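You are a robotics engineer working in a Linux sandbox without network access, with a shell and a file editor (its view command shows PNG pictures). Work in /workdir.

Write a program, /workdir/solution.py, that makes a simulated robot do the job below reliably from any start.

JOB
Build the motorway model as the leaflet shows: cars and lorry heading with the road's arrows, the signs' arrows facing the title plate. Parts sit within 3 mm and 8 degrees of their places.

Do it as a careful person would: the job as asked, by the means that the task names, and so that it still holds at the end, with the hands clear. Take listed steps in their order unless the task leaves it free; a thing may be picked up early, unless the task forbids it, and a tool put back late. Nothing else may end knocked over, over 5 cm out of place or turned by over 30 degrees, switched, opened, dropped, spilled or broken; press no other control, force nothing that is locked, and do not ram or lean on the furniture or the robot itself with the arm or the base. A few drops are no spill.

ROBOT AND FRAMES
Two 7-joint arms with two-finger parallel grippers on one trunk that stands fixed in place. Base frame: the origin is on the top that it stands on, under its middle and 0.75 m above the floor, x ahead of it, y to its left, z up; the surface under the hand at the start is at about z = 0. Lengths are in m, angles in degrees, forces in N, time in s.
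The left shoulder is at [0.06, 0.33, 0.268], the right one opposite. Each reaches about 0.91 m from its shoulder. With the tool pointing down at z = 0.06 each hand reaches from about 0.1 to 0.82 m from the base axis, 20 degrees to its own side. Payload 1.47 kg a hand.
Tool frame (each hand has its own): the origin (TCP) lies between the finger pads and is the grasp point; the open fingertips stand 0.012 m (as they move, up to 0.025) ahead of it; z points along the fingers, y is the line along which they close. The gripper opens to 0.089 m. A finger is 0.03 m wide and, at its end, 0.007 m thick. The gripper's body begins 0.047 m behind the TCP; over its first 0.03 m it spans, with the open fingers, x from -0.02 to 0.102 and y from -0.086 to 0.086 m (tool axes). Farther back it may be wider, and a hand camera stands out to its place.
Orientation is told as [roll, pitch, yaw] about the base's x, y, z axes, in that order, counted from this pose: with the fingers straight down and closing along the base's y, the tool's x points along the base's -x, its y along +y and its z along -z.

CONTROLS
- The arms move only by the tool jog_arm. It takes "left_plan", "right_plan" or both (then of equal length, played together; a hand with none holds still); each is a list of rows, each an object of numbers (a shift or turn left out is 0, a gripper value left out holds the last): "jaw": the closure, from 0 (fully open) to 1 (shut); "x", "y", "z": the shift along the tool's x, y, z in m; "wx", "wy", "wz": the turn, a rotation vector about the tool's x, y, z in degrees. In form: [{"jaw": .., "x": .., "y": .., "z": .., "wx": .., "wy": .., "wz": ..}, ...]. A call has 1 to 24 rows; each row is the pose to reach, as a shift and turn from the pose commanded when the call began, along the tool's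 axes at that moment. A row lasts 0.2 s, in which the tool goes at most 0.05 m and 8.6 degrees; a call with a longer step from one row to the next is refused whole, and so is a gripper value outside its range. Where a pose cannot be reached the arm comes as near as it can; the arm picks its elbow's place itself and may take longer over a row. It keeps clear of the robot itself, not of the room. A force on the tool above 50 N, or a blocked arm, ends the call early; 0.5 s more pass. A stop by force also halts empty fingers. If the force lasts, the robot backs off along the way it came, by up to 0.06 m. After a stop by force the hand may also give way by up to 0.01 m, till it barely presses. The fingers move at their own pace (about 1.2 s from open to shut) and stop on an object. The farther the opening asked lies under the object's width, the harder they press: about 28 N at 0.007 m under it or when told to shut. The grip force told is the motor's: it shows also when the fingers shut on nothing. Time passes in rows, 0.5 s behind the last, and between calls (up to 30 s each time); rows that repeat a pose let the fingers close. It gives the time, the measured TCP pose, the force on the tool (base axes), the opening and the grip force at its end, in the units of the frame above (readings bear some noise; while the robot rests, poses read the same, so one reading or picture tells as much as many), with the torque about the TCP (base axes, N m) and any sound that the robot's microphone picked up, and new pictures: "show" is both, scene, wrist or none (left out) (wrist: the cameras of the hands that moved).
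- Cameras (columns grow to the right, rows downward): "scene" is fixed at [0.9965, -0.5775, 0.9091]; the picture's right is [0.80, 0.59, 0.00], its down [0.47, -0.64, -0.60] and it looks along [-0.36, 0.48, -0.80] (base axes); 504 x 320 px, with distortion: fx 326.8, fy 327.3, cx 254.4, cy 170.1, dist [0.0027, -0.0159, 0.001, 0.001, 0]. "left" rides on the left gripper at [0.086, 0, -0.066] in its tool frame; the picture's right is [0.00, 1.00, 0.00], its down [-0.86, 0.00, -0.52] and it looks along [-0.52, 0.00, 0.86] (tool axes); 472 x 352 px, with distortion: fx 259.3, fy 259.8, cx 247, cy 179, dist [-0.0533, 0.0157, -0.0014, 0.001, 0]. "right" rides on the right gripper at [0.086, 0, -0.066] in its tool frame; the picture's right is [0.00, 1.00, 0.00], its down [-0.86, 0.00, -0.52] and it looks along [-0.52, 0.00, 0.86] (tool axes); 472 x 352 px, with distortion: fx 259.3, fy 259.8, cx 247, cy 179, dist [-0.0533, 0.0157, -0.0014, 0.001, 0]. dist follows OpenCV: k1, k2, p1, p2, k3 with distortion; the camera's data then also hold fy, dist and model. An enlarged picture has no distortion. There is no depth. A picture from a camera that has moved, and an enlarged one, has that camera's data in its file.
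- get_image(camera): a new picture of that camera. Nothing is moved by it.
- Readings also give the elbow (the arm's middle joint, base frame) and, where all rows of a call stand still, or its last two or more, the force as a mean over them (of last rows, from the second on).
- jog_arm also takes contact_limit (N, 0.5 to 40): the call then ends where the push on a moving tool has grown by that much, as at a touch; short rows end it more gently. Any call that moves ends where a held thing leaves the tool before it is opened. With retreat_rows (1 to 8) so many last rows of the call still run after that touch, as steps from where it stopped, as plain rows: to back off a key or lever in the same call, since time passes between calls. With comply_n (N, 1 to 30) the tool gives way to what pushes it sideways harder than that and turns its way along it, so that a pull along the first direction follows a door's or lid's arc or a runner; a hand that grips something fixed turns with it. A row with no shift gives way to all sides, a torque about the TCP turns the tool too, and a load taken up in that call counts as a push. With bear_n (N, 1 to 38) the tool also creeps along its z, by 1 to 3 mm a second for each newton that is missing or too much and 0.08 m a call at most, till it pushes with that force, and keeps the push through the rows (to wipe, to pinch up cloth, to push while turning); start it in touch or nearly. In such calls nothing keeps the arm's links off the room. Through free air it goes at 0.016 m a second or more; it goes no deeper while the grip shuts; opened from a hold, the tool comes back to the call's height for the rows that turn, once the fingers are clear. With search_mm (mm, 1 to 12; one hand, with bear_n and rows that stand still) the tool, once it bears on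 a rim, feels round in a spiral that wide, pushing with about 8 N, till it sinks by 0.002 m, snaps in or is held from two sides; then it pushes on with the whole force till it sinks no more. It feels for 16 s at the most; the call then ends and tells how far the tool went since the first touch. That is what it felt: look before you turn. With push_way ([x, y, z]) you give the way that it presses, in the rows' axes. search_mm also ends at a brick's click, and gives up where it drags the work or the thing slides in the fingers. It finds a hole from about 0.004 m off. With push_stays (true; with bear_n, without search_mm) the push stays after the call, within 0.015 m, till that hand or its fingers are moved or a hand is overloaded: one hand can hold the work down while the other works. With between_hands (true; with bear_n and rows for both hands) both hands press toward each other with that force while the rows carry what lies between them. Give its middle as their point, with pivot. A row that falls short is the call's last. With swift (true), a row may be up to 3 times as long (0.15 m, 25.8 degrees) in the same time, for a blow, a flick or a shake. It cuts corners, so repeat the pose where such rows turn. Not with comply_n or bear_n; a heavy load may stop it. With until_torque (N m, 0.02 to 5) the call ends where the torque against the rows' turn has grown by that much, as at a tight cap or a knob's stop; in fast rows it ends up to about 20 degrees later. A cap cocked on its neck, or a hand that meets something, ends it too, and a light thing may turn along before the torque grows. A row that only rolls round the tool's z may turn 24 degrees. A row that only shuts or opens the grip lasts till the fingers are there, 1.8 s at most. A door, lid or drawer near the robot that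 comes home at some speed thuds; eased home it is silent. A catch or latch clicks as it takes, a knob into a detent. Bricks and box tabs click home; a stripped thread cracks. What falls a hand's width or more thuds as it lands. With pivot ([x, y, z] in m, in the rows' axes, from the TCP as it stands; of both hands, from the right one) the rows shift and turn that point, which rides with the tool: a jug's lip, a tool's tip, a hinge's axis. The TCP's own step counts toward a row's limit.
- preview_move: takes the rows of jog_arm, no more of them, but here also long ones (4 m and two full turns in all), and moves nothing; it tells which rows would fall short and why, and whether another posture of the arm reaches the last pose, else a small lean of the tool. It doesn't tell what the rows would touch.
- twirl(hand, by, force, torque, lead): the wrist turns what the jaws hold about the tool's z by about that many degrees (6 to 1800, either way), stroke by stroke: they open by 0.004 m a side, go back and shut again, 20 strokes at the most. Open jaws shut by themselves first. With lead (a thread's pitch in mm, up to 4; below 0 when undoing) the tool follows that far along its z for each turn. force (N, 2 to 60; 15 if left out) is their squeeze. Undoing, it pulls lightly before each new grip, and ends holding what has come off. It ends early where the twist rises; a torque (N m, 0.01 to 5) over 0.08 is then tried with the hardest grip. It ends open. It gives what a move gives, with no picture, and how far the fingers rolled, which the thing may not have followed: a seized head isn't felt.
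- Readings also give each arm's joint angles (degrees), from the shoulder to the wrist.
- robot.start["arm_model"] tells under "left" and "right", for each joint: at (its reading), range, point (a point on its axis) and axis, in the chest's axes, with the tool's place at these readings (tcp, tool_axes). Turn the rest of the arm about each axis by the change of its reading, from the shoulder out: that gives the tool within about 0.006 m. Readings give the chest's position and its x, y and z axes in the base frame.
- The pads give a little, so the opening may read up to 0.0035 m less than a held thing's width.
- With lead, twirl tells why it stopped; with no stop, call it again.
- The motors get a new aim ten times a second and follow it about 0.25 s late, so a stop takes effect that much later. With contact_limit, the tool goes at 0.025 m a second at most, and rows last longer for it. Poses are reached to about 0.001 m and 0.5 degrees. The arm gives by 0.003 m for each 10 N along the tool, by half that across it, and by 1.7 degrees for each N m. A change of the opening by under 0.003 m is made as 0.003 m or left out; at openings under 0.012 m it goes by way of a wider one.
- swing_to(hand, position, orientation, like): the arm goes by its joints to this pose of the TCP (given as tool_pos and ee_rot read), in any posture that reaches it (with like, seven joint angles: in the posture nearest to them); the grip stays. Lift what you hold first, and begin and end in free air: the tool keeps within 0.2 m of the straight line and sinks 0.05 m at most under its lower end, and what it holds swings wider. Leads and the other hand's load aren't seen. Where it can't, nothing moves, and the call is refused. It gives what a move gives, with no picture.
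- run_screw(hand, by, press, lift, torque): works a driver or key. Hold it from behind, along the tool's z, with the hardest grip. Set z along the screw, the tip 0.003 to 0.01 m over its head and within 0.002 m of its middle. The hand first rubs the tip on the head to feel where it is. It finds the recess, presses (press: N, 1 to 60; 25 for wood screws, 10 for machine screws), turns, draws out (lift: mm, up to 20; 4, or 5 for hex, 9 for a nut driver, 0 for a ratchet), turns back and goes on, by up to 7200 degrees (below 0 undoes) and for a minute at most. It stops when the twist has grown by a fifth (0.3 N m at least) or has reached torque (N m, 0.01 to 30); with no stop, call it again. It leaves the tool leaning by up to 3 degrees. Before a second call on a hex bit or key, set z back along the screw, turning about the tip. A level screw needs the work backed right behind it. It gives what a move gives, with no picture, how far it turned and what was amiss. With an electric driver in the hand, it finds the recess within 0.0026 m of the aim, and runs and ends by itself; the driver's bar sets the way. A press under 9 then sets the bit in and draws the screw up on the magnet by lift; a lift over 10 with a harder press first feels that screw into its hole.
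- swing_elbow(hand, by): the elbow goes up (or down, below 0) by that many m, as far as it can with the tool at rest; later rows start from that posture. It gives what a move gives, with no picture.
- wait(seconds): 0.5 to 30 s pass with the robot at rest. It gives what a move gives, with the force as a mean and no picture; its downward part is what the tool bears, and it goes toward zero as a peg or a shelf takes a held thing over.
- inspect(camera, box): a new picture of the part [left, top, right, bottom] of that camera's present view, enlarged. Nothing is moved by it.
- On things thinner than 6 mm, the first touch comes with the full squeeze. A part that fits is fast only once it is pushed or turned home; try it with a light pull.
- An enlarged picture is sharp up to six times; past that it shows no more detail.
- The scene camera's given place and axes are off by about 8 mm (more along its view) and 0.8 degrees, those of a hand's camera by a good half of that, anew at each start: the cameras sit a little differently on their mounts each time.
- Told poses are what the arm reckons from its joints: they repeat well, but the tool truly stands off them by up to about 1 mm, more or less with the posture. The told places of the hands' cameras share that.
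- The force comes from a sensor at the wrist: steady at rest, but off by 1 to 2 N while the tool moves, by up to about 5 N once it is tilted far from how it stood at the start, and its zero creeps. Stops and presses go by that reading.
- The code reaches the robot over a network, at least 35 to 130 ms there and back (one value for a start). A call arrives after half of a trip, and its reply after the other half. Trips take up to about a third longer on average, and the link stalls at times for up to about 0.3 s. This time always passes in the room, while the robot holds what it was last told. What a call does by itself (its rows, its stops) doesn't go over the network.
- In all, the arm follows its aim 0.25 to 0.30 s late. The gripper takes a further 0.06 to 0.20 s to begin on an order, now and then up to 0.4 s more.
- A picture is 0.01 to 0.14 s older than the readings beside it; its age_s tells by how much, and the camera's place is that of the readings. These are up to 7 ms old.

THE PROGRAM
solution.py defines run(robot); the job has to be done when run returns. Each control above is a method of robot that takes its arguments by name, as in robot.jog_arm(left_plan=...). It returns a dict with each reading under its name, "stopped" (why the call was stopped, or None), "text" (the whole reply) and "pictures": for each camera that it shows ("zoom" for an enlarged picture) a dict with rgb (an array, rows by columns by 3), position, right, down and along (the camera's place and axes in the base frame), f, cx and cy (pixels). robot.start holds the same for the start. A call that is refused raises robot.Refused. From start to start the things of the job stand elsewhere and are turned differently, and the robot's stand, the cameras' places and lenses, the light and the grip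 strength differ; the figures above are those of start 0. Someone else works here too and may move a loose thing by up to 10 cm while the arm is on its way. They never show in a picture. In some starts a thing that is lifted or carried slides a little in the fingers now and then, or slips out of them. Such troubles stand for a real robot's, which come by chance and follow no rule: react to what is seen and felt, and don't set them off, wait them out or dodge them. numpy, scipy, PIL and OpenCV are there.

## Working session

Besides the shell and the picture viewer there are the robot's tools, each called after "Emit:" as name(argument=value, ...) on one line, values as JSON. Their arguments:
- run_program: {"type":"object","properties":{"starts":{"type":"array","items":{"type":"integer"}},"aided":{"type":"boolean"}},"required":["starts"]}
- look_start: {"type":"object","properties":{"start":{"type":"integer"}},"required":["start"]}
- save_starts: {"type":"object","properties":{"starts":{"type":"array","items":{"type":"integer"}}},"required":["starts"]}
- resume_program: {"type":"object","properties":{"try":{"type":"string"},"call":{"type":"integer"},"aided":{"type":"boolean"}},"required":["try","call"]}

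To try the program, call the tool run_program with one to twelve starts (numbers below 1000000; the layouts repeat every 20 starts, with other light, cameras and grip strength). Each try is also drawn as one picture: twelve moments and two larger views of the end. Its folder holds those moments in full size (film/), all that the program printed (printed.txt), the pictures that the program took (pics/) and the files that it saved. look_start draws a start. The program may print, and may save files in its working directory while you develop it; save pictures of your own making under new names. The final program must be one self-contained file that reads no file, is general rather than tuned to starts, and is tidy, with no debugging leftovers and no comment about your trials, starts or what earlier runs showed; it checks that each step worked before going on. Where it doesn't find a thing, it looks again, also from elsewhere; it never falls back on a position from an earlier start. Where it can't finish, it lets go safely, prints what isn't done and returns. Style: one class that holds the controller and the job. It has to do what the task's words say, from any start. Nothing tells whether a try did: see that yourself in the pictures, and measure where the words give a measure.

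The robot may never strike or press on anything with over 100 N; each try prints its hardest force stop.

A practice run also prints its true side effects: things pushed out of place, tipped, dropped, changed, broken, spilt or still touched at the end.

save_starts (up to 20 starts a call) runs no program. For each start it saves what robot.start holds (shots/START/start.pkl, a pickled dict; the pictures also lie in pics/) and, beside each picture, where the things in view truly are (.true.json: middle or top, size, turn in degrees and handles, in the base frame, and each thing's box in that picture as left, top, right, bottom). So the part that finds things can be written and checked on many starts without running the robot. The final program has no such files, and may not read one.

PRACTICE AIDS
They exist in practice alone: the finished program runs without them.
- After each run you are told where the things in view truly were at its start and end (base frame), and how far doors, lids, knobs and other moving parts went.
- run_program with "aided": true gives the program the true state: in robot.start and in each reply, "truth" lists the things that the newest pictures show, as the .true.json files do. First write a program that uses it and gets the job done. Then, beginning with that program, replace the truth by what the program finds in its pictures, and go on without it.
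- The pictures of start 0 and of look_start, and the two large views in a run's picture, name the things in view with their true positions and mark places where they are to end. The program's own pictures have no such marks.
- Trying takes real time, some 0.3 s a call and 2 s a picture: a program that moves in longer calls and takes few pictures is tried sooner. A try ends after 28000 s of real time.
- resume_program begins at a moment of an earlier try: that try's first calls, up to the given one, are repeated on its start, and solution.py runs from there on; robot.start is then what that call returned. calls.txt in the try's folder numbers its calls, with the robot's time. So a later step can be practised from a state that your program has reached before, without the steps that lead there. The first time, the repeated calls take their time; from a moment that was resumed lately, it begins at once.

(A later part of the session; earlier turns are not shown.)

```bash
cd /workdir && cat src/c_vision.py src/d_search.py
```

```text
# ---------------------------------------------------------------- pictures

DARK = 25.0  # added to the brightness that contrasts are measured against


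def project(view, points):
    """Pixels and depths of points given in the camera's axes."""
    depth = np.maximum(points[..., 2], 1e-3)
    return points[..., :2] / depth[..., None] * view.f + view.centre, depth


def in_picture(view, pixels, border=2):
    rows, columns = view.image.shape[:2]
    return ((pixels[..., 0] > border) & (pixels[..., 0] < columns - 1 - border)
            & (pixels[..., 1] > border) & (pixels[..., 1] < rows - 1 - border))


def hidden(planes, points, eye, margin):
    """Whether a solid, swollen by the margin, stands between the points and the eye."""
    near = points @ planes[:, :3].T + planes[:, 3] - margin
    far = planes[:, :3] @ eye + planes[:, 3] - margin
    crossing = near / np.where(np.abs(near - far) < 1e-12, 1e-12, near - far)
    enters = np.where(near > 0, np.where(far > 0, 2, crossing), 0).max(1)
    return enters < np.where((near <= 0) & (far > 0), crossing, 1).min(1)


def unblocked(points, eye, blockers):
    """Which points no blocker, a shape with its pose in the points' axes, hides."""
    clear = np.ones(len(points), bool)
    for shape, pose in blockers:
        back = inverse(pose)
        spots, source = carry(back, points), carry(back, eye[None])[0]
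        miss = np.linalg.norm(np.cross(shape.middle - source, unit(spots - source)), axis=1)
        near = np.flatnonzero(miss < np.linalg.norm(shape.size) / 2 + 2 * MM)
        for planes in shape.planes if len(near) else ():
            clear[near[hidden(planes, spots[near], source, 0.8 * MM)]] = False
    return clear


def facing_edges(shape, eye, index=slice(None)):
    """For one eye or many: which edge samples show, where they lie and which way is across them."""
    sight = unit(eye[..., None, :] - shape.points[index])
    one, two = (shape.one[index] * sight).sum(-1), (shape.two[index] * sight).sum(-1)
    rim = (one > 0) != (two > 0)
    across = unit(np.cross(shape.along[index], sight))
    across *= np.where((across * shape.out[index]).sum(-1) < 0, -1, 1)[..., None]
    bulge = np.where(rim[..., None], across, shape.out[index])
    shown = rim | shape.sharp[index] & (np.minimum(one, two) > 0.15)
    return shown, shape.points[index] + shape.rounding[index, None] * bulge, across


def visible(shape, pose, view, points, shown, owner=-1):
    """Which of the shown points lie in the view, hidden by no solid but their owner."""
    seen = inverse(view.pose) @ pose
    eye = inverse(seen)[:3, 3]
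    pixels, depth = project(view, carry(seen, points))
    keep = shown & in_picture(view, pixels, 3) & (depth > 0.02)
    for k, planes in enumerate(shape.planes):
        rest = keep & (owner != k)
        keep[rest] = ~hidden(planes, points[rest], eye, -0.25 * MM)
    blockers = [(other, inverse(pose) @ place) for other, place in view.blockers]
    keep[keep] = unblocked(points[keep], eye, blockers)
    return keep, pixels[keep], depth[keep]


def outline(shape, pose, view):
    """The edge samples that the view shows, with pixels, normals and how a step moves them."""
    seen = inverse(view.pose) @ pose
    shown, points, across = facing_edges(shape, inverse(seen)[:3, 3])
    keep, pixels, depth = visible(shape, pose, view, points, shown, shape.owner)
    across, points = across[keep], points[keep]
    tilt = (across @ seen[:3, :3].T)[:, :2]
    gain = view.f / depth / np.linalg.norm(tilt, axis=1)
    return Record(index=np.flatnonzero(keep), pixels=pixels, normals=unit(tilt), gain=gain,
                  slope=np.c_[across, np.cross(points, across)] * gain[:, None])


def contrast(view, line, brighter, reach):
    """How sharply the picture changes across each edge sample, pixel by pixel along its normal."""
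    steps = np.arange(-reach - 3, reach + 4)
    along = line.normals[:, ::-1] * [-1, 1]
    profile = 0
    for aside in (-1.5, 0, 1.5):
        spots = (line.pixels + aside * along)[:, None] + steps[:, None] * line.normals[:, None]
        profile = profile + cv2.remap(view.image, spots.astype(np.float32), None, cv2.INTER_LINEAR,
                                      borderMode=cv2.BORDER_REPLICATE)
    light = profile[..., 0]
    change = (profile[:, 2:-4] - profile[:, 4:-2]) / 2
    ridge = (light[:, 2:-4] + light[:, 3:-3] + light[:, 4:-2]) / 6 - (light[:, :-6] + light[:, 6:]) / 4
    kind = brighter[:, None]
    strength = np.where(kind == 0, np.linalg.norm(change, axis=2),
                        np.sign(kind) * np.where(np.abs(kind) == RIDGE, ridge, change[..., 0]))
    return np.maximum(strength, 0) / (light.mean(1, keepdims=True) + 3 * DARK)


def match(view, line, brighter, spread):
    """Each sample's distance to the likeliest edge within about the spread (pixels), and that
    edge's worth from 0 to 1."""
    reach = int(2.5 * spread) + 2
    strength = contrast(view, line, brighter, reach)
    before, here, after = strength[:, :-2], strength[:, 1:-1], strength[:, 2:]
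    peak = (here >= before) & (here > after)
    place = np.arange(1 - reach, reach) + np.clip(
        0.5 * (after - before) / np.maximum(2 * here - before - after, 1e-6), -0.5, 0.5)
    worth = peak * here ** 2 / (here ** 2 + view.faint ** 2)
    rank = worth * (here + 1e-6) ** 0.3 * np.exp(-0.5 * (place / spread) ** 2)
    best = np.arange(len(rank)), rank.argmax(1)
    return place[best], worth[best]


def fit(shape, pose, views, guess, weights, spreads=(3, 2, 1, 0.5, 0.3)):
    """Moves a pose till the shape's edges lie on those in the views.

    The guess holds the pose with its weights; the spreads (mm) tell how far off the edges are
    sought in each round."""
    result = Record(pose=pose, weights=np.zeros((6, 6)), support=0.0, count=0)
    for spread in spreads:
        slopes, gaps, worths, scales = [], [], [], []
        for view in views:
            line = outline(shape, result.pose, view)
            if len(line.index):
                scale = max(spread * MM * np.median(line.gain), 0.9)
                gap, worth = match(view, line, shape.brighter[line.index], scale)
                slopes.append(line.slope), gaps.append(gap), worths.append(worth)
                scales.append(np.full(len(gap), scale))
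        if not slopes:
            break
        slope, gap, worth, scale = map(np.concatenate, (slopes, gaps, worths, scales))
        pull, step = offset(result.pose, guess), np.zeros(6)
        for narrowing in (1.0, 0.8, 0.6, 0.6):
            weight = worth / (1 + ((gap - slope @ step) / (narrowing * scale)) ** 2) ** 2 / scale ** 2
            result.weights = slope.T @ (slope * weight[:, None]) / 2
            step = np.linalg.solve(result.weights + weights, slope.T @ (weight * gap) / 2 + weights @ pull)
        result.pose, result.count = nudged(result.pose, step), len(gap)
        result.support = np.mean(worth * np.exp(-0.5 * ((gap - slope @ step) / scale) ** 2))
    return result


def with_blockers(view, blockers):
    return Record(**{**vars(view), "blockers": blockers, "clear": None})


def showing(shape, pose, views):
    """The nearest few of the views that have a shape at this pose in their picture."""
    middle = middle_of(shape, pose)
    near = [view for view in views if np.linalg.norm(view.pose[:3, 3] - middle) < 0.55
            and in_picture(view, project(view, carry(inverse(view.pose), middle[None])[0])[0], 0)]
    return sorted(near, key=lambda view: np.linalg.norm(view.pose[:3, 3] - middle) / view.f)[:4]


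def camera_pose(picture):
    axes = np.array([picture["right"], picture["down"], picture["along"]]).T
    return frame(picture["position"], Rotation.from_matrix(axes).as_matrix())


def develop(picture):
    """A view without distortion, as brightness and two colour differences."""
    rgb, f, centre = picture["rgb"], picture["f"], np.array([picture["cx"], picture["cy"]])
    if "dist" in picture:
        lens = np.array([[f, 0, centre[0]], [0, picture["fy"], centre[1]], [0, 0, 1]])
        ideal = np.array([[f, 0, centre[0]], [0, f, centre[1]], [0, 0, 1]])
        rgb = cv2.undistort(rgb, lens, np.array(picture["dist"], float), None, ideal)
    smooth = cv2.GaussianBlur(rgb.astype(np.float32), (0, 0), 0.7)
    image = smooth @ np.float32([[0.3, 1, 0.5], [0.5, -1, 0.5], [0.2, 0, -1]])
    change = np.linalg.norm(image[:, 2:] - image[:, :-2], axis=2) / 2
    grain = np.median(change / (image[:, 1:-1, 0] + DARK))
    return Record(rgb=smooth, image=image, f=f, centre=centre, faint=max(2 * grain, 0.008), maps={},
                  pose=camera_pose(picture), blockers=[], clear=None)


# ---------------------------------------------------------------- searching

# Each paint looks like some mix of two colours, give or take a spread in hue.
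PAINTS = {
    "grey": ((99, 118, 131), (125, 126, 122), 0.08), "white": ((122, 141, 153), (150, 151, 146), 0.08),
    "dark": ((33, 38, 45), (42, 42, 42), 0.12), "road": ((50, 58, 66), (70, 73, 74), 0.08),
    "grass": ((42, 75, 36), (68, 85, 62), 0.1), "green": ((40, 85, 36), (58, 80, 52), 0.11),
    "red": ((150, 32, 30), (95, 55, 55), 0.14), "yellow": ((170, 140, 25), (135, 120, 60), 0.12),
    "blue": ((22, 58, 122), (70, 100, 145), 0.14), "teal": ((8, 85, 58), (52, 90, 74), 0.13),
    "orange": ((165, 88, 15), (150, 105, 50), 0.13), "brown": ((52, 44, 38), (46, 44, 42), 0.09),
    "azure": ((15, 70, 112), (54, 100, 144), 0.14), "mat": ((76, 71, 60), (160, 122, 80), 0.06),
}
BINS = 8  # directions of edges


def hue(rgb):
    logs = np.log(np.asarray(rgb, np.float32) + 8)
    return logs[..., ::2] - logs[..., 1:2]


def swell(image, radius):
    size = 2 * int(radius) + 1
    return cv2.dilate(image, cv2.getStructuringElement(cv2.MORPH_ELLIPSE, (size, size)))


def paint_map(view, paint):
    """How well each pixel agrees with a paint, from 0 to 1."""
    if paint not in view.maps:
        first, second, spread = PAINTS[paint]
        away, way = hue(view.rgb) - hue(first), hue(second) - hue(first)
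        away -= np.clip(away @ way / (way @ way), 0, 1)[..., None] * way
        misfit = (away ** 2).sum(-1) / spread ** 2
        lighter = np.log((view.rgb.sum(-1) + 24) / (sum(first) + 24))
        misfit += (np.maximum(lighter - 0.7, 0) / 0.5) ** 2 * (paint in ("dark", "brown"))
        misfit += (np.maximum(-lighter - 0.8, 0) / 0.3) ** 2
        view.maps[paint] = np.exp(-misfit / 2).astype(np.float32)
    return view.maps[paint]


def edge_maps(view, radius):
    """For each direction, how clear an edge runs that way within the radius of each pixel."""
    if radius not in view.maps:
        dx, dy = (cv2.Sobel(view.image, -1, *order, ksize=1) / 2 for order in ((1, 0), (0, 1)))
        double = (dx * dx - dy * dy).sum(-1) + 2j * (dx * dy).sum(-1)
        strength = np.sqrt(np.abs(double)) / (view.image[..., 0] + DARK)
        angle = np.angle(double) / 2
        grid = np.stack(np.meshgrid(*map(np.arange, strength.shape[::-1])), -1).astype(np.float32)
        normal = np.stack([np.cos(angle), np.sin(angle)], -1).astype(np.float32)
        worth = strength ** 2 / (strength ** 2 + (2 * view.faint) ** 2)
        for side in (1, -1):
            worth *= strength >= cv2.remap(strength, grid + side * normal, None, cv2.INTER_LINEAR)
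        maps = np.array([swell((worth * np.maximum(np.cos(2 * (angle - k * np.pi / BINS)), 0) ** 2)
                               .astype(np.float32), radius) for k in range(BINS)])
        maps = np.array([cv2.GaussianBlur(m, (0, 0), 0.4 * radius) for m in maps])
        maps -= 0.5 * cv2.GaussianBlur(maps.mean(0), (0, 0), 3.0 * radius)
        view.maps[radius] = maps.astype(np.float16)
    return view.maps[radius]


def direction_bins(normals):
    return np.round(np.arctan2(normals[..., 1], normals[..., 0]) * BINS / np.pi).astype(int) % BINS


def sample(image, pixels):
    rows, columns = image.shape[-2:]
    return image[..., np.clip(pixels[..., 1] + 0.5, 0, rows - 1).astype(int),
                 np.clip(pixels[..., 0] + 0.5, 0, columns - 1).astype(int)]


def sees(view, points, border=6):
    """Which points near the table the view shows past what blocks it."""
    if view.clear is None:
        rows, columns = view.image.shape[:2]
        pixels = np.stack(np.meshgrid(np.arange(0, columns, 4), np.arange(0, rows, 4)), -1)
        rays = np.insert((pixels - view.centre) / view.f, 2, 1, -1) @ view.pose[:3, :3].T
        eye = view.pose[:3, 3]
        ground = eye + rays * (eye[2] - 0.025) / np.maximum(-rays[..., 2:], 0.1)
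        view.clear = unblocked(ground.reshape(-1, 3), eye, view.blockers).reshape(pixels.shape[:2])
    pixels, depth = project(view, carry(inverse(view.pose), points))
    return in_picture(view, pixels, border) & sample(view.clear, pixels / 4), pixels, depth


def unexplained(line, view, background):
    """Which edge samples do not run along an edge of the shapes behind them."""
    free = np.ones(len(line.index), bool)
    for other in (outline(shape, pose, view) for shape, pose in background):
        between = line.pixels[:, None] - other.pixels
        free &= ~((np.abs((between * other.normals).sum(-1)) < 2.5)
                  & (np.linalg.norm(between, axis=-1) < 4 * MM * other.gain + 1)
                  & (np.abs(line.normals @ other.normals.T) > 0.95)).any(1)
    return free


def appraise(shape, pose, views, background=()):
    """How well the edges and colours in the views bear out a pose, and how much of it they show.
    Edges that the background explains do not count."""
    edges, colours, share = [], [], 0.0
    for view in views:
        line = outline(shape, pose, view)
        sight = unit((inverse(pose) @ view.pose)[:3, 3] - shape.skin)
        front = (shape.normals * sight).sum(1) > 0.25
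        keep, pixels, _ = visible(shape, pose, view, shape.skin, front)
        free = np.flatnonzero(unexplained(line, view, background))
        if len(free) and keep.any():
            radius = int(np.clip(shape.slack * np.median(line.gain), 1, 3))
            found = sample(edge_maps(view, radius), line.pixels)
            edges.append(found[direction_bins(line.normals[free]), free])
            colours += [sample(paint_map(view, paint), pixels[shape.paint[keep] == paint])
                        for paint in np.unique(shape.paint[keep])]
            share += keep.sum() / front.sum()
    if not edges:
        return Record(edges=0.0, colours=0.0, share=0.0, score=0.0)
    edges, colours = np.concatenate(edges).mean(dtype=float), np.concatenate(colours).mean(dtype=float)
    return Record(edges=edges, colours=colours, share=share, score=max(edges, 0) * np.sqrt(colours))


def match_tile(shape, poses, spots, view, step):
    """Scores the poses, moved to each of some spots that lie close together, in one view."""
    seen = inverse(view.pose) @ frame(spots.mean(0)) @ poses
    eyes = inverse(seen)[:, :3, 3]
    known, pixels, depth = sees(view, np.r_[spots, spots.mean(0)[None]] + middle_of(shape, poses[0]))
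    radius = max(int(round(0.7 * step * view.f / depth[-1])), 1)
    rows, columns = view.image.shape[:2]

    def mean(maps, layers, points, shown):
        shown[:, 0] = True
        pose, index = np.nonzero(shown)
        at = np.round(project(view, carry(seen, points))[0][pose, index]).astype(np.int32)
        moved = np.round(pixels[:-1] - pixels[-1]).astype(np.int32)
        u, v = (at[:, 0] + moved[:, :1]).clip(0, columns - 1), (at[:, 1] + moved[:, 1:]).clip(0, rows - 1)
        values = maps.take((layers[pose, index].astype(np.int32) * rows + v) * columns + u)
        counts = shown.sum(1)
        return np.add.reduceat(values, np.cumsum(counts) - counts, 1, np.float32) / counts

    shown, points, across = facing_edges(shape, eyes, slice(None, None, len(shape.points) // 200 + 1))
    edges = mean(edge_maps(view, radius), direction_bins(across @ seen[:, :3, :3].swapaxes(1, 2)),
                 points, shown)
    some = slice(None, None, len(shape.skin) // 80 + 1)
    paints, layers = np.unique(shape.paint[some], return_inverse=True)
    shown = (shape.normals[some] * unit(eyes[:, None] - shape.skin[some])).sum(-1) > 0.25
    colours = mean(np.array([paint_map(view, paint) for paint in paints]),
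                   np.broadcast_to(layers, shown.shape), shape.skin[some], shown)
    return known[:-1, None] * np.maximum(edges, 0) * np.sqrt(colours), known[:-1]


def sift(shape, rest, spots, views, step):
    """The spots where the views show the shape's main colour, and edges near by."""
    paints, counts = np.unique(shape.paint, return_counts=True)
    votes, looks = np.zeros(len(spots)), np.zeros(len(spots))
    for view in views:
        known, pixels, depth = sees(view, spots + middle_of(shape, rest))
        if known.any():
            scale = view.f / np.median(depth[known])
            painted = swell(paint_map(view, paints[counts.argmax()]), 1.3 * step * scale + 1)
            width = 2 * int((0.5 * np.median(shape.size) + step) * scale) + 1
            lively = cv2.dilate(edge_maps(view, 1).astype(np.float32).max(0), np.ones((width, width)))
            votes += known * sample((painted > 0.4) & (lively > 0.45), pixels)
            looks += known
    return spots[votes > 0.6 * looks]


def propose(shape, rest, sweep, spots, views, step):
    """Likely poses with their scores: the shape at rest on one of the spots, which are a step
    apart, and turned by up to the sweep (degrees)."""
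    radius = np.linalg.norm(carry(rest, shape.corners)[:, :2], axis=1).max()
    count = int(np.ceil(np.radians(sweep) * radius / (1.5 * step))) + 1
    poses = turn("z", np.arange(count) * sweep / count) @ rest
    tiles = np.unique(np.floor(spots[:, :2] / (9 * step)), axis=0, return_inverse=True)[1].ravel()
    known, _, depths = map(np.array, zip(*[sees(view, spots + middle_of(shape, rest)) for view in views]))
    detail = known * np.array([[view.f] for view in views]) / depths
    found = []
    for tile in (tiles == k for k in np.unique(tiles)):
        results = [match_tile(shape, poses, spots[tile], views[k], step)
                   for k in np.argsort(-detail[:, tile].sum(1))[:2] if known[k, tile].any()]
        if results:
            scores = sum(r[0] for r in results) / (sum(r[1] for r in results)[:, None] + 0.3)
            for sector in np.array_split(np.arange(count), min(count, max(sweep // 90, 1))):
                pose = sector[scores[:, sector].max(0).argmax()]
                spot = scores[:, pose].argmax()
                found.append((scores[spot, pose], frame(spots[tile][spot]) @ poses[pose]))
    return found


def best_fit(shape, guesses, views, millimetres, degrees, spreads, parent=np.eye(4)):
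    """The best of the fits from some guesses, with its score. The guesses may be off by so much
    along and about the parent's axes; the first is preferred a little."""
    results = []
    for guess in guesses:
        weights = trust(millimetres, degrees, inverse(parent) @ guess)
        found = fit(shape, guess, views, guess, weights, spreads)
        verdict = appraise(shape, found.pose, views)
        found.score, found.share = verdict.score, verdict.share
        results.append(found)
    return max(results, key=lambda found: found.score + 0.02 * (found is results[0]))


def likeliest(proposals, count):
    return [pose for _, pose in sorted(proposals, key=lambda proposal: -proposal[0])[:count]]


def seek(shape, rest, sweep, spots, views, step):
    """The best fit of a large thing that rests on one of the spots, in views that may be some
    millimetres off."""
    guesses = likeliest(propose(shape, rest, sweep, spots, views, step), 8)
    return best_fit(shape, guesses or [frame(spots.mean(0)) @ rest], views, (15, 15, 8), (0.7, 0.7, 5),
                    step / MM * np.array([1.2, 0.9, 0.6, 0.4, 0.3]))


def levelled(rest, pose):
    """The nearest pose that is the rest, shifted and turned on the level."""
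    upright = pose @ inverse(rest)
    return shift(*upright[:2, 3]) @ turn("z", heading(upright)) @ rest


def overlap(one, pose, other, other_pose):
    """The share of one shape's skin that lies in or on another shape."""
    points = carry(inverse(other_pose) @ pose, one.skin[::3])
    return np.any([inside(planes, points, 1.5 * MM) for planes in other.planes], axis=0).mean()


def clash(one, pose, other, other_pose):
    """Whether two shapes take up the same room."""
    return max(overlap(one, pose, other, other_pose), overlap(other, other_pose, one, pose)) > 0.1


def mark_sighting(kind, pose, views):
    """How unevenly bright the line of a kind's mark is, if the views show that it is there;
    -1 if they show that it is not; else 0."""
    if not kind.mark:
        return 0
    start, end = kind.mark.corners
    across = np.cross(unit(end - start), kind.mark.normal) * MM
    points = np.concatenate([np.linspace(start, end, 45) + k * across for k in (-1.5, 0, 1.5)])
    best, uneven = 0.6, np.nan
    for view in views:
        sight = (inverse(pose) @ view.pose)[:3, 3] - points.mean(0)
        facing = unit(sight) @ kind.mark.normal
        detail = facing * view.f * MM / np.linalg.norm(sight)
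        if facing < 0.4 or detail < best:
            continue
        found = best_fit(kind.shape, [pose], [view], 1, 0.5, (1.5, 0.8, 0.5))
        keep, pixels, _ = visible(kind.shape, found.pose, view, points, np.ones(len(points), bool))
        if found.score > 0.33 and keep.all():
            light = sample(view.image[..., 0], pixels).reshape(3, -1).mean(0)
            light = np.convolve(light, np.array([1, 2, 3, 3, 2, 1]) / 12, "valid")
            shading = np.linspace(light[:3].mean(), light[-3:].mean(), len(light))
            best, uneven = detail, np.ptp(light - shading) / (light.mean() + DARK)
    return uneven if uneven > 0.26 and best > 0.85 else -1 if uneven < 0.16 else 0


def open_ways(kind, fits, views):
    """Of the fits of a part each way round, those that the views leave open, the best first; and
    the normals of the faces that have yet to be seen to tell them apart."""
    fits = sorted(fits, key=lambda found: -found.score - 0.03 * found.pose[2, 2])
    if not kind.mark:
        fits = [found for found in fits if found.score > fits[0].score - 0.09]
        return fits, [side * fits[0].pose[:3, 0] for side in (1, -1) if len(fits) > 1]
    fits = [found for found in fits if found.score > fits[0].score - 0.15]
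    marks = [mark_sighting(kind, found.pose, views) for found in fits]
    if max(marks) > 0:
        return [fits[np.argmax(marks)]], []
    unseen = [found for found, mark in zip(fits, marks) if mark == 0]
    normals = [found.pose[:3, :3] @ kind.mark.normal for found in unseen]
    return (sorted(unseen or fits, key=lambda found: -round(found.pose[2, 2])),
            [normal for normal in normals if normal[2] > -0.5])
```

```bash
cd /workdir && cat src/e_arms.py; sed -n 1,300p src/f_builder.py
```

```text
# ---------------------------------------------------------------- arms and grippers

FULL_OPENING = 0.089
PLAY = 0.011  # how much wider than a part the fingers open
STAND_OFF = 0.085  # how far ahead of the tool a part is when it is looked at before a grip
CAMERA = np.array([0.086, 0.0, -0.066])
WRIST = (0.247, 0.076)  # how far the wrist's axis lies behind the tool's origin, and aside
ARM_LENGTH = 0.643
LINK_RADIUS = 0.048
# Twists of the upper arm, with their costs. The last two turn the shoulder right round.
TWISTS = ((-25, 0.2), (-50, 0.5), (-155, 1.2), (-125, 1.5))
DOWN = turn("y", 180)
# Boxes round the gripper's body, the wrist and the camera (mm, tool axes, the half with y > 0).
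BODY = [((-27, 0, -100), (27, 54, -47)), ((-40, 0, -165), (40, 55, -100)),
        ((-46, 0, -290), (46, 46, -165)), ((-62, 0, -127), (-34, 20, -83)),
        ((70, 0, -106), (114, 20, -63)), ((27, 0, -135), (90, 10, -90))]


def arm_model(start, name):
    """An arm at the start. Its camera is told to sit at the mount; the lens is the pose of the
    true camera in the told one's axes."""
    model = start["arm_model"][name]
    chest = frame(start["chest position"], np.transpose(start["chest axes"]))
    tool = chest @ frame(model["tcp"], Rotation.from_matrix(np.transpose(model["tool_axes"])).as_matrix())
    return Record(name=name, zero=np.radians(model["at"]), limits=np.radians(model["range"]).T,
                  points=carry(chest, np.array(model["point"])),
                  axes=unit(np.array(model["axis"]) @ chest[:3, :3].T), tool=tool,
                  mount=inverse(tool) @ camera_pose(start["pictures"][name]), lens=np.eye(4),
                  sightings=0, aim=tool, load=None, regrip=False, parked=False, failures=[])


def forward(arm, joints):
    """For rows of joint angles: the tool's pose, and a point and the axis of each joint."""
    turns = ((joints - arm.zero)[..., None] * arm.axes).reshape(-1, 3)
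    turns = Rotation.from_rotvec(turns).as_matrix().reshape(-1, 7, 3, 3)
    axes, place = np.tile(np.eye(3), (len(joints), 1, 1)), np.zeros(3)
    points, directions = [], []
    for k in range(7):
        points.append(axes @ arm.points[k] + place), directions.append(axes @ arm.axes[k])
        axes = axes @ turns[:, k]
        place = points[-1] - axes @ arm.points[k]
    return frame(place, axes) @ arm.tool, np.stack(points, 1), np.stack(directions, 1)


def reach(arm, tools, near=None, twist=0.0):
    """Joint angles for tool poses, elbow up, and the strain of each posture (infinite where
    the pose is out of reach). The upper arm keeps the twist of the joints near, or the given one."""
    if near is None:
        x, y = (tools[:, :3, 3] - 0.2 * tools[:, :3, 2] - arm.points[0]).T[:2]
        joints = np.tile([0, 0.3 * np.cos(twist), twist, 1.5, 0, 1.2, 0], (len(tools), 1))
        joints[:, 0] = np.arctan2(y, x) * arm.axes[0, 2] - twist
        roll = inverse(forward(arm, joints)[0]) @ tools
        joints[:, 6] = (np.arctan2(roll[:, 1, 0] - roll[:, 0, 1], roll[:, 0, 0] + roll[:, 1, 1])
                        * (arm.axes[6] @ arm.tool[:3, 2]))
    else:
        joints = np.array(np.broadcast_to(near, (len(tools), 7)))
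    for _ in range(12):
        now, points, axes = forward(arm, joints)
        error = np.c_[tools[:, :3, 3] - now[:, :3, 3],
                      0.15 * np.cross(now[:, :3, :3], tools[:, :3, :3], axis=1).sum(2)]
        slopes = np.concatenate([np.cross(axes, now[:, None, :3, 3] - points), 0.3 * axes], 2)
        slopes[:, 2] = 0
        square = slopes.swapaxes(1, 2) @ slopes
        step = (slopes @ np.linalg.solve(square + 1e-4 * np.eye(6), error[..., None]))[..., 0]
        joints += step / np.maximum(np.abs(step).max(1, keepdims=True) / 0.5, 1)
        joints[:, 3] = np.maximum(joints[:, 3], np.radians(30))
    if near is None:
        joints = (joints + np.pi) % (2 * np.pi) - np.pi
    spare = np.minimum(joints - arm.limits[0], arm.limits[1] - joints).min(1)
    agility = np.sqrt(np.abs(np.linalg.eigvalsh(square)[:, 0]))
    strain = 0.5 * shortfall(spare / np.radians(20)) + 0.3 * shortfall(agility / 0.06)
    return joints, np.where((np.linalg.norm(error, axis=1) < MM) & (spare > 0), strain, np.inf)


def links(arm, joints):
    """The middles of balls that fill the upper arm with its bracket, the forearm and the wrist."""
    _, points, axes = forward(arm, joints)
    shoulder, upper = points[:, 1], unit(points[:, 2] - points[:, 1])
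    bracket = [shoulder + along * upper + aside * axes[:, 1] * arm.axes[0, 2]
               for along, aside in product((0, 0.04, 0.08, 0.11), (0, 0.035, 0.065, 0.095))]
    wrist = [points[:, 5] + aside * axes[:, 5] for aside in (-0.05, 0, 0.05)]
    return np.stack([*bracket, *np.linspace(shoulder, points[:, 2], 9)[3:],
                     *np.linspace(points[:, 3], points[:, 4], 9), *wrist], 1)


def cargo(arm, but=None):
    """Points on what the arm holds, in tool axes, unless that is the part to leave out."""
    if arm.load is None or arm.load is but:
        return np.zeros((0, 3))
    cloud = arm.load.shape.cloud
    return carry(arm.held, cloud[::len(cloud) // 150 + 1])


def shortfall(share):
    """The cost of having only this share of the room that is wished."""
    return (1 / np.clip(share, 0.05, 1) - 1) ** 2


def fingertip(opening):
    """How far the fingertips stand ahead of the tool's origin."""
    return np.sqrt(0.055 ** 2 - (opening / 2 - 0.009) ** 2) - 0.0297


def finger_boxes(opening):
    """Boxes round one finger, from its pad back to its knuckle."""
    half, tip = opening / 2 / MM, fingertip(opening) / MM
    knuckle = 38 + 55 * np.sin(np.arcsin((half - 9) / 55) + 0.54)
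    return np.array([((-16, half, tip - 41), (16, half + 7, tip)),
                     ((-9, half, tip - 41), (9, half + 13, tip - 9)),
                     ((-15, half, tip - 75), (15, half + 18, tip - 39)),
                     ((-8, half, tip - 75), (8, half + 33, tip - 46)),
                     ((-8, half, -90), (8, knuckle, tip - 57))]) * MM


def gripper(shut, opened=0.0, drawn_back=0.0):
    """Boxes round the half of the gripper with y > 0, as it opens and then draws back."""
    one, two = finger_boxes(shut), finger_boxes(max(opened, shut))
    fingers = np.stack([np.minimum(one, two)[:, 0], np.maximum(one, two)[:, 1]], 1)
    boxes = np.concatenate([fingers, np.array(BODY) * MM])
    boxes[:, 0, 2] -= drawn_back
    return boxes


def lattice(boxes):
    """Points on the gripper's boxes and on their mirror images."""
    points = np.concatenate([
        list(product(*[np.linspace(a, b, 2 + int((b - a) / step)) for a, b in box.T]))
        for box, step in zip(boxes, [0.02] + [0.06] * len(boxes))])
    return np.concatenate([points, points * [1, -1, 1]])


def gripper_gap(points, boxes):
    """The distance of points, in tool axes, from the gripper."""
    return box_gap(np.where([False, True, False], np.abs(points), points), boxes)


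@lru_cache(None)
def fingers(millimetres):
    """The shape of both fingers at this opening, as far as they block the camera."""
    return build([block("dark", x, sorted(side * y), z) for side in (1, -1)
                  for x, y, z in finger_boxes(millimetres * MM).swapaxes(1, 2) / MM], (), 10, 20)


def grips_of(kind):
    """For each pair of faces of a kind of part: its width, how far the fingers open for it, the
    tool's poses in the part's axes and the cost of each."""
    if kind.grips is None:
        kind.grips = []
        for hold in kind.holds:
            width = hold[1] * MM
            opened = max(width + PLAY, 0.016)
            poses, costs = map(np.concatenate, zip(*[
                grips_at(kind.shape, hold, opened, tilt, flip)
                for tilt, flip in product(range(-180, 180, 15), (0, 180))]))
            kind.grips += [Record(width=width, opened=opened, poses=turned @ poses, costs=costs)
                           for turned in kind.turns[:(kind.folds + 1) // 2]]
    return kind.grips


def grips_at(shape, hold, opened, tilt, flip):
    """Grips from one direction; they cost more as the pads get less of the faces, or get them
    off balance."""
    name, width, one, two, extra = hold
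    axis = "xyz".index(name)
    face = np.array(list(product(*[np.linspace(a, b, 2 + int((b - a) / 2.5)) for a, b in (one, two)])))
    face = np.insert(face, axis, width / 2 if name == "z" else 0, 1)
    across = {"x": turn("z", 90), "y": np.eye(4), "z": turn("x", 90)}[name]
    axes = (across @ turn("y", 180 + tilt) @ turn("z", flip))[:3, :3]
    x, _, z = ((face - face.mean(0)) @ axes).T
    steps = int((x.max() + 10) / 6)
    aside, depth = np.array(list(product(
        np.arange(-steps, steps + 1) * 6.0,
        np.arange(z.min() + 2.5, z.max() + 13, max(1.5, z.max() / 6))))).T
    bite = np.minimum(15 - np.abs(x - aside[:, None]), depth[:, None] - z)
    touch = (bite > 0) & (depth[:, None] - z < 40)
    count = np.maximum(touch.sum(1), 1)
    most = len(face) * min(1, 30 / (one[1] - one[0])) * min(1, 40 / (two[1] - two[0]))
    lever = np.linalg.norm(touch @ face[:, :2] / count[:, None], axis=1)
    cost = (extra + 1.2 * np.maximum(1 - count / most, 0) + (lever / 20) ** 2
            + (3.5 / np.maximum((bite * touch).max(1), 0.1)) ** 2
            + 0.3 * ((touch @ x / count - aside) / 15) ** 2 + 0.004 * np.abs(depth))
    places = (face.mean(0) + np.outer(aside, axes[:, 0]) + np.outer(depth, axes[:, 2])) * MM
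    cheap = cost < extra + 4
    poses = frame(places[cheap] - fingertip(width * MM) * axes[:, 2], axes)
    cloud = carry(inverse(poses), shape.cloud[::len(shape.cloud) // 300 + 1])
    free = ((gripper_gap(cloud - 2 * MM * UP, gripper((width + 2) * MM, opened)).min(1) > 0)
            & (gripper_gap(cloud, gripper(opened, opened, STAND_OFF)).min(1) > 2 * MM))
    return poses[free], cost[cheap][free]


def rough_cost(arm, shape, poses, grips, easy_tilt):
    """A first cost of each grip on a part at each of some poses: the tool's tilt, and infinite
    where the fingers would be in the floor or the wrist too far from the shoulder."""
    upward = np.einsum("pi,gij->pgj", poses[:, 2], grips.poses)
    tilt = np.degrees(np.arccos(np.clip(-upward[..., 2], -1, 1)))
    lowest = (upward[..., 3] + fingertip(grips.width) * upward[..., 2]
              - 0.016 * np.abs(upward[..., 0]) - grips.opened / 2 * np.abs(upward[..., 1]))
    floor = carry(poses, shape.corners)[..., 2].min(1, keepdims=True)
    span = (carry(inverse(poses), arm.points[:1])
            - grips.poses[:, :3, 3] + WRIST[0] * grips.poses[:, :3, 2])
    along = (span * grips.poses[:, :3, 2]).sum(-1)
    across = np.sqrt(np.maximum((span ** 2).sum(-1) - along ** 2, 0)) - WRIST[1]
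    possible = (tilt < 75) & (lowest > floor + 0.7 * MM) & (np.hypot(along, across) < ARM_LENGTH)
    return np.where(possible, (tilt / easy_tilt) ** 2, np.inf)


def stand_off(shape, grip):
    """The grip, drawn back to where the camera has a good view of the part."""
    return grip @ shift(z=middle_of(shape, inverse(grip))[2] - STAND_OFF)


def viewpoints(targets, distances, slants, step=15):
    """Tool poses from which the camera has one of the targets in the middle of its picture."""
    sights = turn("z", np.arange(0, 360, step))[:, None] @ DOWN @ turn("y", 28 - np.array(slants))
    middles = CAMERA + np.outer(distances, turn("y", -28)[:3, 2])
    poses = frame(np.reshape(targets, (-1, 1, 1, 3))) @ sights.reshape(-1, 1, 4, 4) @ frame(-middles)
    return poses.reshape(-1, 4, 4)


def in_survey_view(points):
    """Whether points, in the camera's axes, lie well within a survey picture and clear of the
    open fingers."""
    x, y = np.moveaxis(points[..., :2] / np.maximum(points[..., 2:], MM), -1, 0)
    return (np.abs(x) < 0.6) & (np.abs(y) < 0.44) & ((y < 0.1) | (np.abs(x) < 0.35 + y / 3))


def in_steps(start, poses, length, degrees=8):
    """The way from a pose through some others, in steps short enough for a row."""
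    steps = []
    for pose in poses:
        distance, angle = apart(start, pose)
        count = int(max(distance / length, angle / degrees)) + 1
        steps += list(nudged(start, np.outer(np.arange(1, count + 1) / count, offset(start, pose))))
        start = pose
    return np.array(steps)


# ---------------------------------------------------------------- the job

MAT_TOP, BASE_TOP = 0.006, 0.022
OVER_PARTS, OVER_ALL = 0.11, 0.31  # heights that clear any loose part, and anything on the bench
FOUND, CERTAIN = 0.36, 0.47  # scores at which a fit is believed, and believed without a search
SEARCH_STEP = 0.004
SEARCH_REACH = (0.12, 0.3) + (2.0,) * 5  # how far from its last place a lost part is sought, in turn
SIGHTINGS = 4  # sightings of the base that have to agree to tell how a camera sits
TRIES = 14  # moves that one place may take
PRESS = 9.0  # enough to push a part home, too little to drag the base along
BENCH_DEPTH = 0.7  # how far back from the middle of the mat there is room for the elbows
LEAFLET_BULK = np.array([[(-0.212, 0.0, -0.15), (0.212, 0.304, 0.0)]])  # the board and its stand
OPEN_BENCH = np.array([[(-0.2, -0.48, -1.0), (0.42, 0.48, 1.0)],  # round the mat, in its axes
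                       [(-0.32, -0.36, -1.0), (0.0, 0.48, 1.0)]])


class Builder:
    """The two arms, what is known about the bench, and the job.

    A step that goes wrong raises InterruptedError and is planned afresh from what is then seen;
    RuntimeError ends the job."""

    def __init__(self, robot):
        self.robot = robot
        self.arms = [arm_model(robot.start, name) for name in HANDS]
        self.read(robot.start)
        kinds = kit()
        self.places = [Record(name=name, pose=shift(x * MM, y * MM, z * MM) @ turn("z", angle),
                              part=None, tries=0) for step in STEPS for name, x, y, z, angle in step]
        self.parts = [Record(name=place.name, kind=kinds[place.name], shape=kinds[place.name].shape,
                             pose=None, last=None, place=None, sure=False, since=0, searches=2,
                             stagings=0) for place in self.places]
        self.base = Record(shape=model_base([]), rest=shift(z=BASE_TOP), pose=None,
                           pegged=model_base(base_pegs()), pegs=build(base_pegs()))
        self.mat = Record(shape=work_mat(), rest=shift(z=MAT_TOP), pose=None)
        self.leaflet = Record(shape=leaflet(), pose=None)
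        self.leaflet.rest = turn("z", 90) @ resting(self.leaflet.shape, turn("x", 60))
        self.covariance = np.kron(np.eye(3), doubt(6, 0.6))  # of the base and the two lenses
        self.views, self.pictures = [], 0
        self.mirages = []  # the names and middles of finds that a closer look did not bear out
        self.lowest = OVER_ALL

    def run(self):
        try:
            self.get_bearings()
            while place := self.next_place():
                place.tries += 1
                if place.tries > TRIES:
                    raise RuntimeError(f"the {place.name} does not get to its place")
                self.attempt(self.work_on, place)
        except RuntimeError as trouble:
            print("Giving up:", trouble)
        self.finish()

    def attempt(self, step, *arguments):
        try:
            step(*arguments)
            return True
        except (InterruptedError, ValueError, self.robot.Refused) as trouble:
            print("Setback:", trouble)
            return False

    def insist(self, step, *arguments):
        if not any(self.attempt(step, *arguments) for _ in range(4)):
            raise RuntimeError(f"cannot {step.__name__.replace('_', ' ')}")

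    def next_place(self):
        """The first empty place; the finished model is looked over before there is none."""
        if all(place.part for place in self.places):
            self.insist(self.look_model_over)
        for place in self.places[::-1]:
            if place.part and not place.part.sure and not self.holder():
                self.attempt(self.check_seat, place.part)
        return next((place for place in self.places if not place.part), None)

    def work_on(self, place):
        """One move towards filling a place."""
        if not self.holder():
            self.find_missing(place)
            for part in self.loose():
                if part.name == place.name and not part.sure:
                    self.identify(part)
        move = self.plan(place)
        if not move.arm:
            if self.holder():
                self.put_aside(self.holder())
            raise InterruptedError(f"no way to bring a {place.name}")
        if not move.arm.load:
            self.pick(move)
        if move.place:
            self.put_in_place(move)
        else:
            self.put_down(move)

    def finish(self):
        """Lets go of what is held, clears the hands and tells what is not done."""
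        for _ in range(3):
            if self.holder():
                self.attempt(self.put_aside, self.holder())
        if self.mat.pose is not None:
            for arm in self.arms * 2:
                self.attempt(self.park, arm)
        empty = [place.name for place in self.places if not place.part]
        print("Not in place: " + ", ".join(empty) if empty else "The model is built.")

    # ------------------------------------------------------------ what is known

    def holder(self):
        return next((arm for arm in self.arms if arm.load), None)

    def standing(self, but=None):
        return [part for part in self.parts if part.pose is not None and part is not but]

    def loose(self):
        return [part for part in self.standing() if not part.place]

    def missing(self):
        return [part for part in self.parts
                if part.pose is None and all(arm.load is not part for arm in self.arms)]

    def take_off_map(self, part):
        """Notes that a loose part is no longer where it stood."""
        part.last, part.pose, part.searches = part.pose, None, 0

    def set_base(self, pose):
        """Notes where the base is, and so the parts on it."""
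        for part in self.standing():
            if part.place:
                part.pose = pose @ inverse(self.base.pose) @ part.pose
        self.base.pose = pose

    def floor(self, points):
        """The height of the base, the mat or the bench under each point."""
        height = np.zeros(points.shape[:-1])
        for thing in (self.mat, self.base):
            over = np.abs(carry(inverse(thing.pose), points)[..., :2]) < thing.shape.size[:2] / 2
            height[over.all(-1)] = thing.rest[2, 3]
        return height

    def obstacles(self, but=None):
        return [(thing.shape, thing.pose) for thing in (self.leaflet, *self.standing(but))
                if thing.pose is not None]

    # ------------------------------------------------------------ moving

    def read(self, reply):
        """Takes in the readings; tells why the call was stopped, if it was."""
        for arm in self.arms:
            turned = Rotation.from_euler("xyz", reply[f"{arm.name}_ee_rot"], degrees=True)
            arm.pose = frame(reply[f"{arm.name}_tool_pos"], turned.as_matrix()) @ DOWN
            arm.joints = np.radians(reply[f"{arm.name}_joint angles"])
            arm.opening = reply[f"{arm.name}_grip_width"]
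        return reply["stopped"]

    def arrive(self, arm, target, reply):
        """Takes in the reply to a move, and notes the aim from which the next rows count."""
        stopped = self.read(reply)
        distance, angle = apart(target, arm.pose)
        there = not stopped and distance < 2 * MM and angle < 1.5
        arm.aim = nudged(target, 0.35 * offset(target, arm.pose)) if there else arm.pose
        return stopped

    def play(self, arm, rows, **options):
        return self.robot.jog_arm(**{f"{arm.name}_plan": rows}, **options)

    def jog(self, arm, poses, stride=0.04, **options):
        """Leads the tool through some poses; tells why it was stopped, if it was."""
        steps = in_steps(arm.aim, poses, stride)
        for some in np.split(steps, range(23, len(steps), 23)):
            rows = offset(arm.aim, some) * np.repeat([1, 180 / np.pi], 3)
            rows = [dict(zip(("x", "y", "z", "wx", "wy", "wz"), row)) for row in rows.tolist()]
            if stopped := self.arrive(arm, some[-1], self.play(arm, rows, **options)):
                return stopped
        return None

    def swing(self, arm, way):
        """Follows rows of joint angles; tells why it was stopped, if it was."""
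        tools = forward(arm, way)[0]
        turned = Rotation.from_matrix((tools[-1] @ DOWN)[:3, :3]).as_euler("xyz", degrees=True)
        try:
            return self.arrive(arm, tools[-1], self.robot.swing_to(
                hand=arm.name, position=tools[-1, :3, 3].tolist(), orientation=turned.tolist(),
                like=np.degrees(way[-1]).tolist()))
        except self.robot.Refused as refusal:
            return self.jog(arm, tools) if np.ptp(way[:, 2]) < 0.3 else str(refusal)

    def open_to(self, arm, opening):
        if abs(arm.opening - opening) > 3 * MM:
            self.read(self.play(arm, [{"jaw": float(np.clip(1 - opening / FULL_OPENING, 0, 1))}]))

    def elbow_room(self, arm, joints):
        """The share of the wished distance from the wall and the leaflet that the arm's links keep.
        Till the leaflet is found, the bracket of the upper arm has to point backwards."""
        balls = links(arm, joints)
        to_wall = balls[..., 0].min(1) - LINK_RADIUS - (self.mat.pose[0, 3] - BENCH_DEPTH)
        if self.leaflet.pose is None:
            return np.minimum(to_wall / 0.05, (50 - np.abs(np.degrees(joints[:, 0]) - 55)) / 10)
        to_board = box_gap(carry(inverse(self.leaflet.pose), balls), self.leaflet.shape.box).min(1)
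        return np.minimum(to_wall / 0.05, (to_board - LINK_RADIUS) / 0.02)

    def posture(self, arm, tools):
        """Joint angles for tool poses, and their strain; the upper arm is twisted where it would
        else be cramped."""
        joints, strain = reach(arm, tools)
        cramp = np.where(np.isfinite(strain), shortfall(self.elbow_room(arm, joints)), 0)
        for twist, extra in TWISTS:
            rows = np.flatnonzero(cramp > extra)
            if len(rows):
                other, cost = reach(arm, tools[rows], twist=np.radians(twist))
                tight = extra + shortfall(self.elbow_room(arm, other))
                better = cost + tight < strain[rows] + cramp[rows]
                rows = rows[better]
                joints[rows], strain[rows], cramp[rows] = other[better], cost[better], tight[better]
        return joints, strain + np.interp(-np.degrees(joints[:, 2]), (0, 50, 125), (0, 0.5, 1.5))

    def room(self, arm, tools, joints, boxes, wish, but=None):
        """The share of the wished distance from all things that the arm keeps at each pose. The
        load counts unless it is the part to leave out."""
        load = carry(tools, cargo(arm, but))
        points = np.concatenate([carry(tools, lattice(boxes)), load], 1)
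        gaps = [box_gap(carry(inverse(thing.pose), points), thing.shape.box)
                for thing in (self.mat, self.base)]
        share = np.min(gaps + [points[..., 2]], axis=(0, 2)) / (wish - 5 * MM)
        if self.leaflet.pose is not None:
            gap = box_gap(carry(inverse(self.leaflet.pose), points), LEAFLET_BULK).min(1)
            share = np.min([share, gap / (wish + 0.02), self.elbow_room(arm, joints)], axis=0)
        things = [(part.shape, part.pose) for part in self.standing(but)]
        for shape, pose in things + [(self.base.pegs, self.base.pose)]:
            seen = inverse(tools) @ pose
            near = gripper_gap(middle_of(shape, seen), boxes) < np.linalg.norm(shape.size) / 2 + wish
            if near.any():
                gap = gripper_gap(carry(seen[near], shape.cloud), boxes).min(1)
                share[near] = np.minimum(share[near], gap / wish)
            gap = box_gap(carry(inverse(pose), load), shape.box).min(1, initial=np.inf)
            share = np.minimum(share, gap / wish)
        return share

    def straying(self, tools, boxes):
        """How far the gripper gets from the mat while it is low, to where other things may stand."""
        points = carry(tools, lattice(boxes)[::3])
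        beyond = box_gap(carry(inverse(self.mat.pose), points), OPEN_BENCH)
        return np.minimum(beyond, np.maximum(OVER_ALL - points[..., 2], 0)).max(1)

    def hardship(self, arm, tools, boxes, wish, but=None, back=0.0, near=None):
        """The cost of each tool pose, infinite if it cannot be taken or drawn back from so far,
        and its joint angles, which may have to be near some others."""
        joints, cost = self.posture(arm, tools) if near is None else reach(arm, tools, near)
        if back:
            drawn, strain = reach(arm, tools @ shift(z=-back), joints)
            cost += 0.5 * strain + np.abs(drawn - joints)[:, 4] ** 2 * 8
        for failed in arm.failures:
            distance, angle = apart(failed, tools)
            cost += 4 * np.exp(-(distance / 0.12) ** 2 - (angle / 25) ** 2)
        fine = np.flatnonzero(np.isfinite(cost))
        if len(fine):
            share = self.room(arm, tools[fine], joints[fine], boxes, wish, but)
            cost[fine] += (np.where(share > 0.25, shortfall(share), np.inf)
                           + (self.straying(tools[fine], boxes) / 0.06) ** 2)
        return cost, joints

    def effort(self, arm, tools):
        """The cost of being at each of some poses in free air, and its joint angles."""
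        boxes = gripper(arm.opening)
        cost, joints = self.hardship(arm, tools, boxes, 0.03)
        cost[(tools[:, 2, 3] < self.lowest + 0.02) | (self.straying(tools, boxes) > 0.02)] = np.inf
        return cost + 10 * shortfall(self.elbow_room(arm, joints)), joints

    def easiest(self, arms, tools, costs):
        """The arm and the index of the tool pose for which the costs and the effort are least."""
        cheap, totals = np.argsort(costs)[:400], []
        for arm in arms:
            effort, joints = self.effort(arm, tools[cheap])
            totals.append(costs[cheap] + effort + 0.2 * np.abs(joints - arm.joints).max(1) + arm.parked)
        if not np.isfinite(np.min(totals)):
            raise InterruptedError("no pose to go to")
        which, best = np.unravel_index(np.argmin(totals), np.shape(totals))
        return arms[which], cheap[best]

    def ascent(self, arm, pose, joints, level):
        """The best way from a pose up to where all that the arm carries is above a level: straight
        up, or bending in towards the shoulder."""
        boxes = gripper(arm.opening)
        rise = max(level - carry(pose, np.r_[lattice(boxes), cargo(arm)])[:, 2].min(), 0)
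        inward = unit((arm.points[0] - pose[:3, 3]) * [1, 1, 0])
        done = np.linspace(0, 1, 3 + int(rise / 0.03))[1:, None]
        best = Record(cost=np.inf)
        for pull in (0, 0.06, 0.14, 0.24):
            if best.cost > 6 * pull:
                tools = frame(rise * UP * done * (2 - done) + pull * inward * done ** 2) @ pose
                way, strain = reach(arm, tools, joints)
                share = self.room(arm, tools, way, boxes, 0.01)
                cost = (6 * pull + strain.max() ** 0.5 + shortfall(share).mean()
                        + 2 * np.abs(way - joints)[:, 4].max() ** 2)
                if cost < best.cost:
                    best = Record(cost=cost, tools=tools if rise + pull > 0.004 else [], joints=way[-1])
        return best

    def route(self, arm, goal, joints):
```

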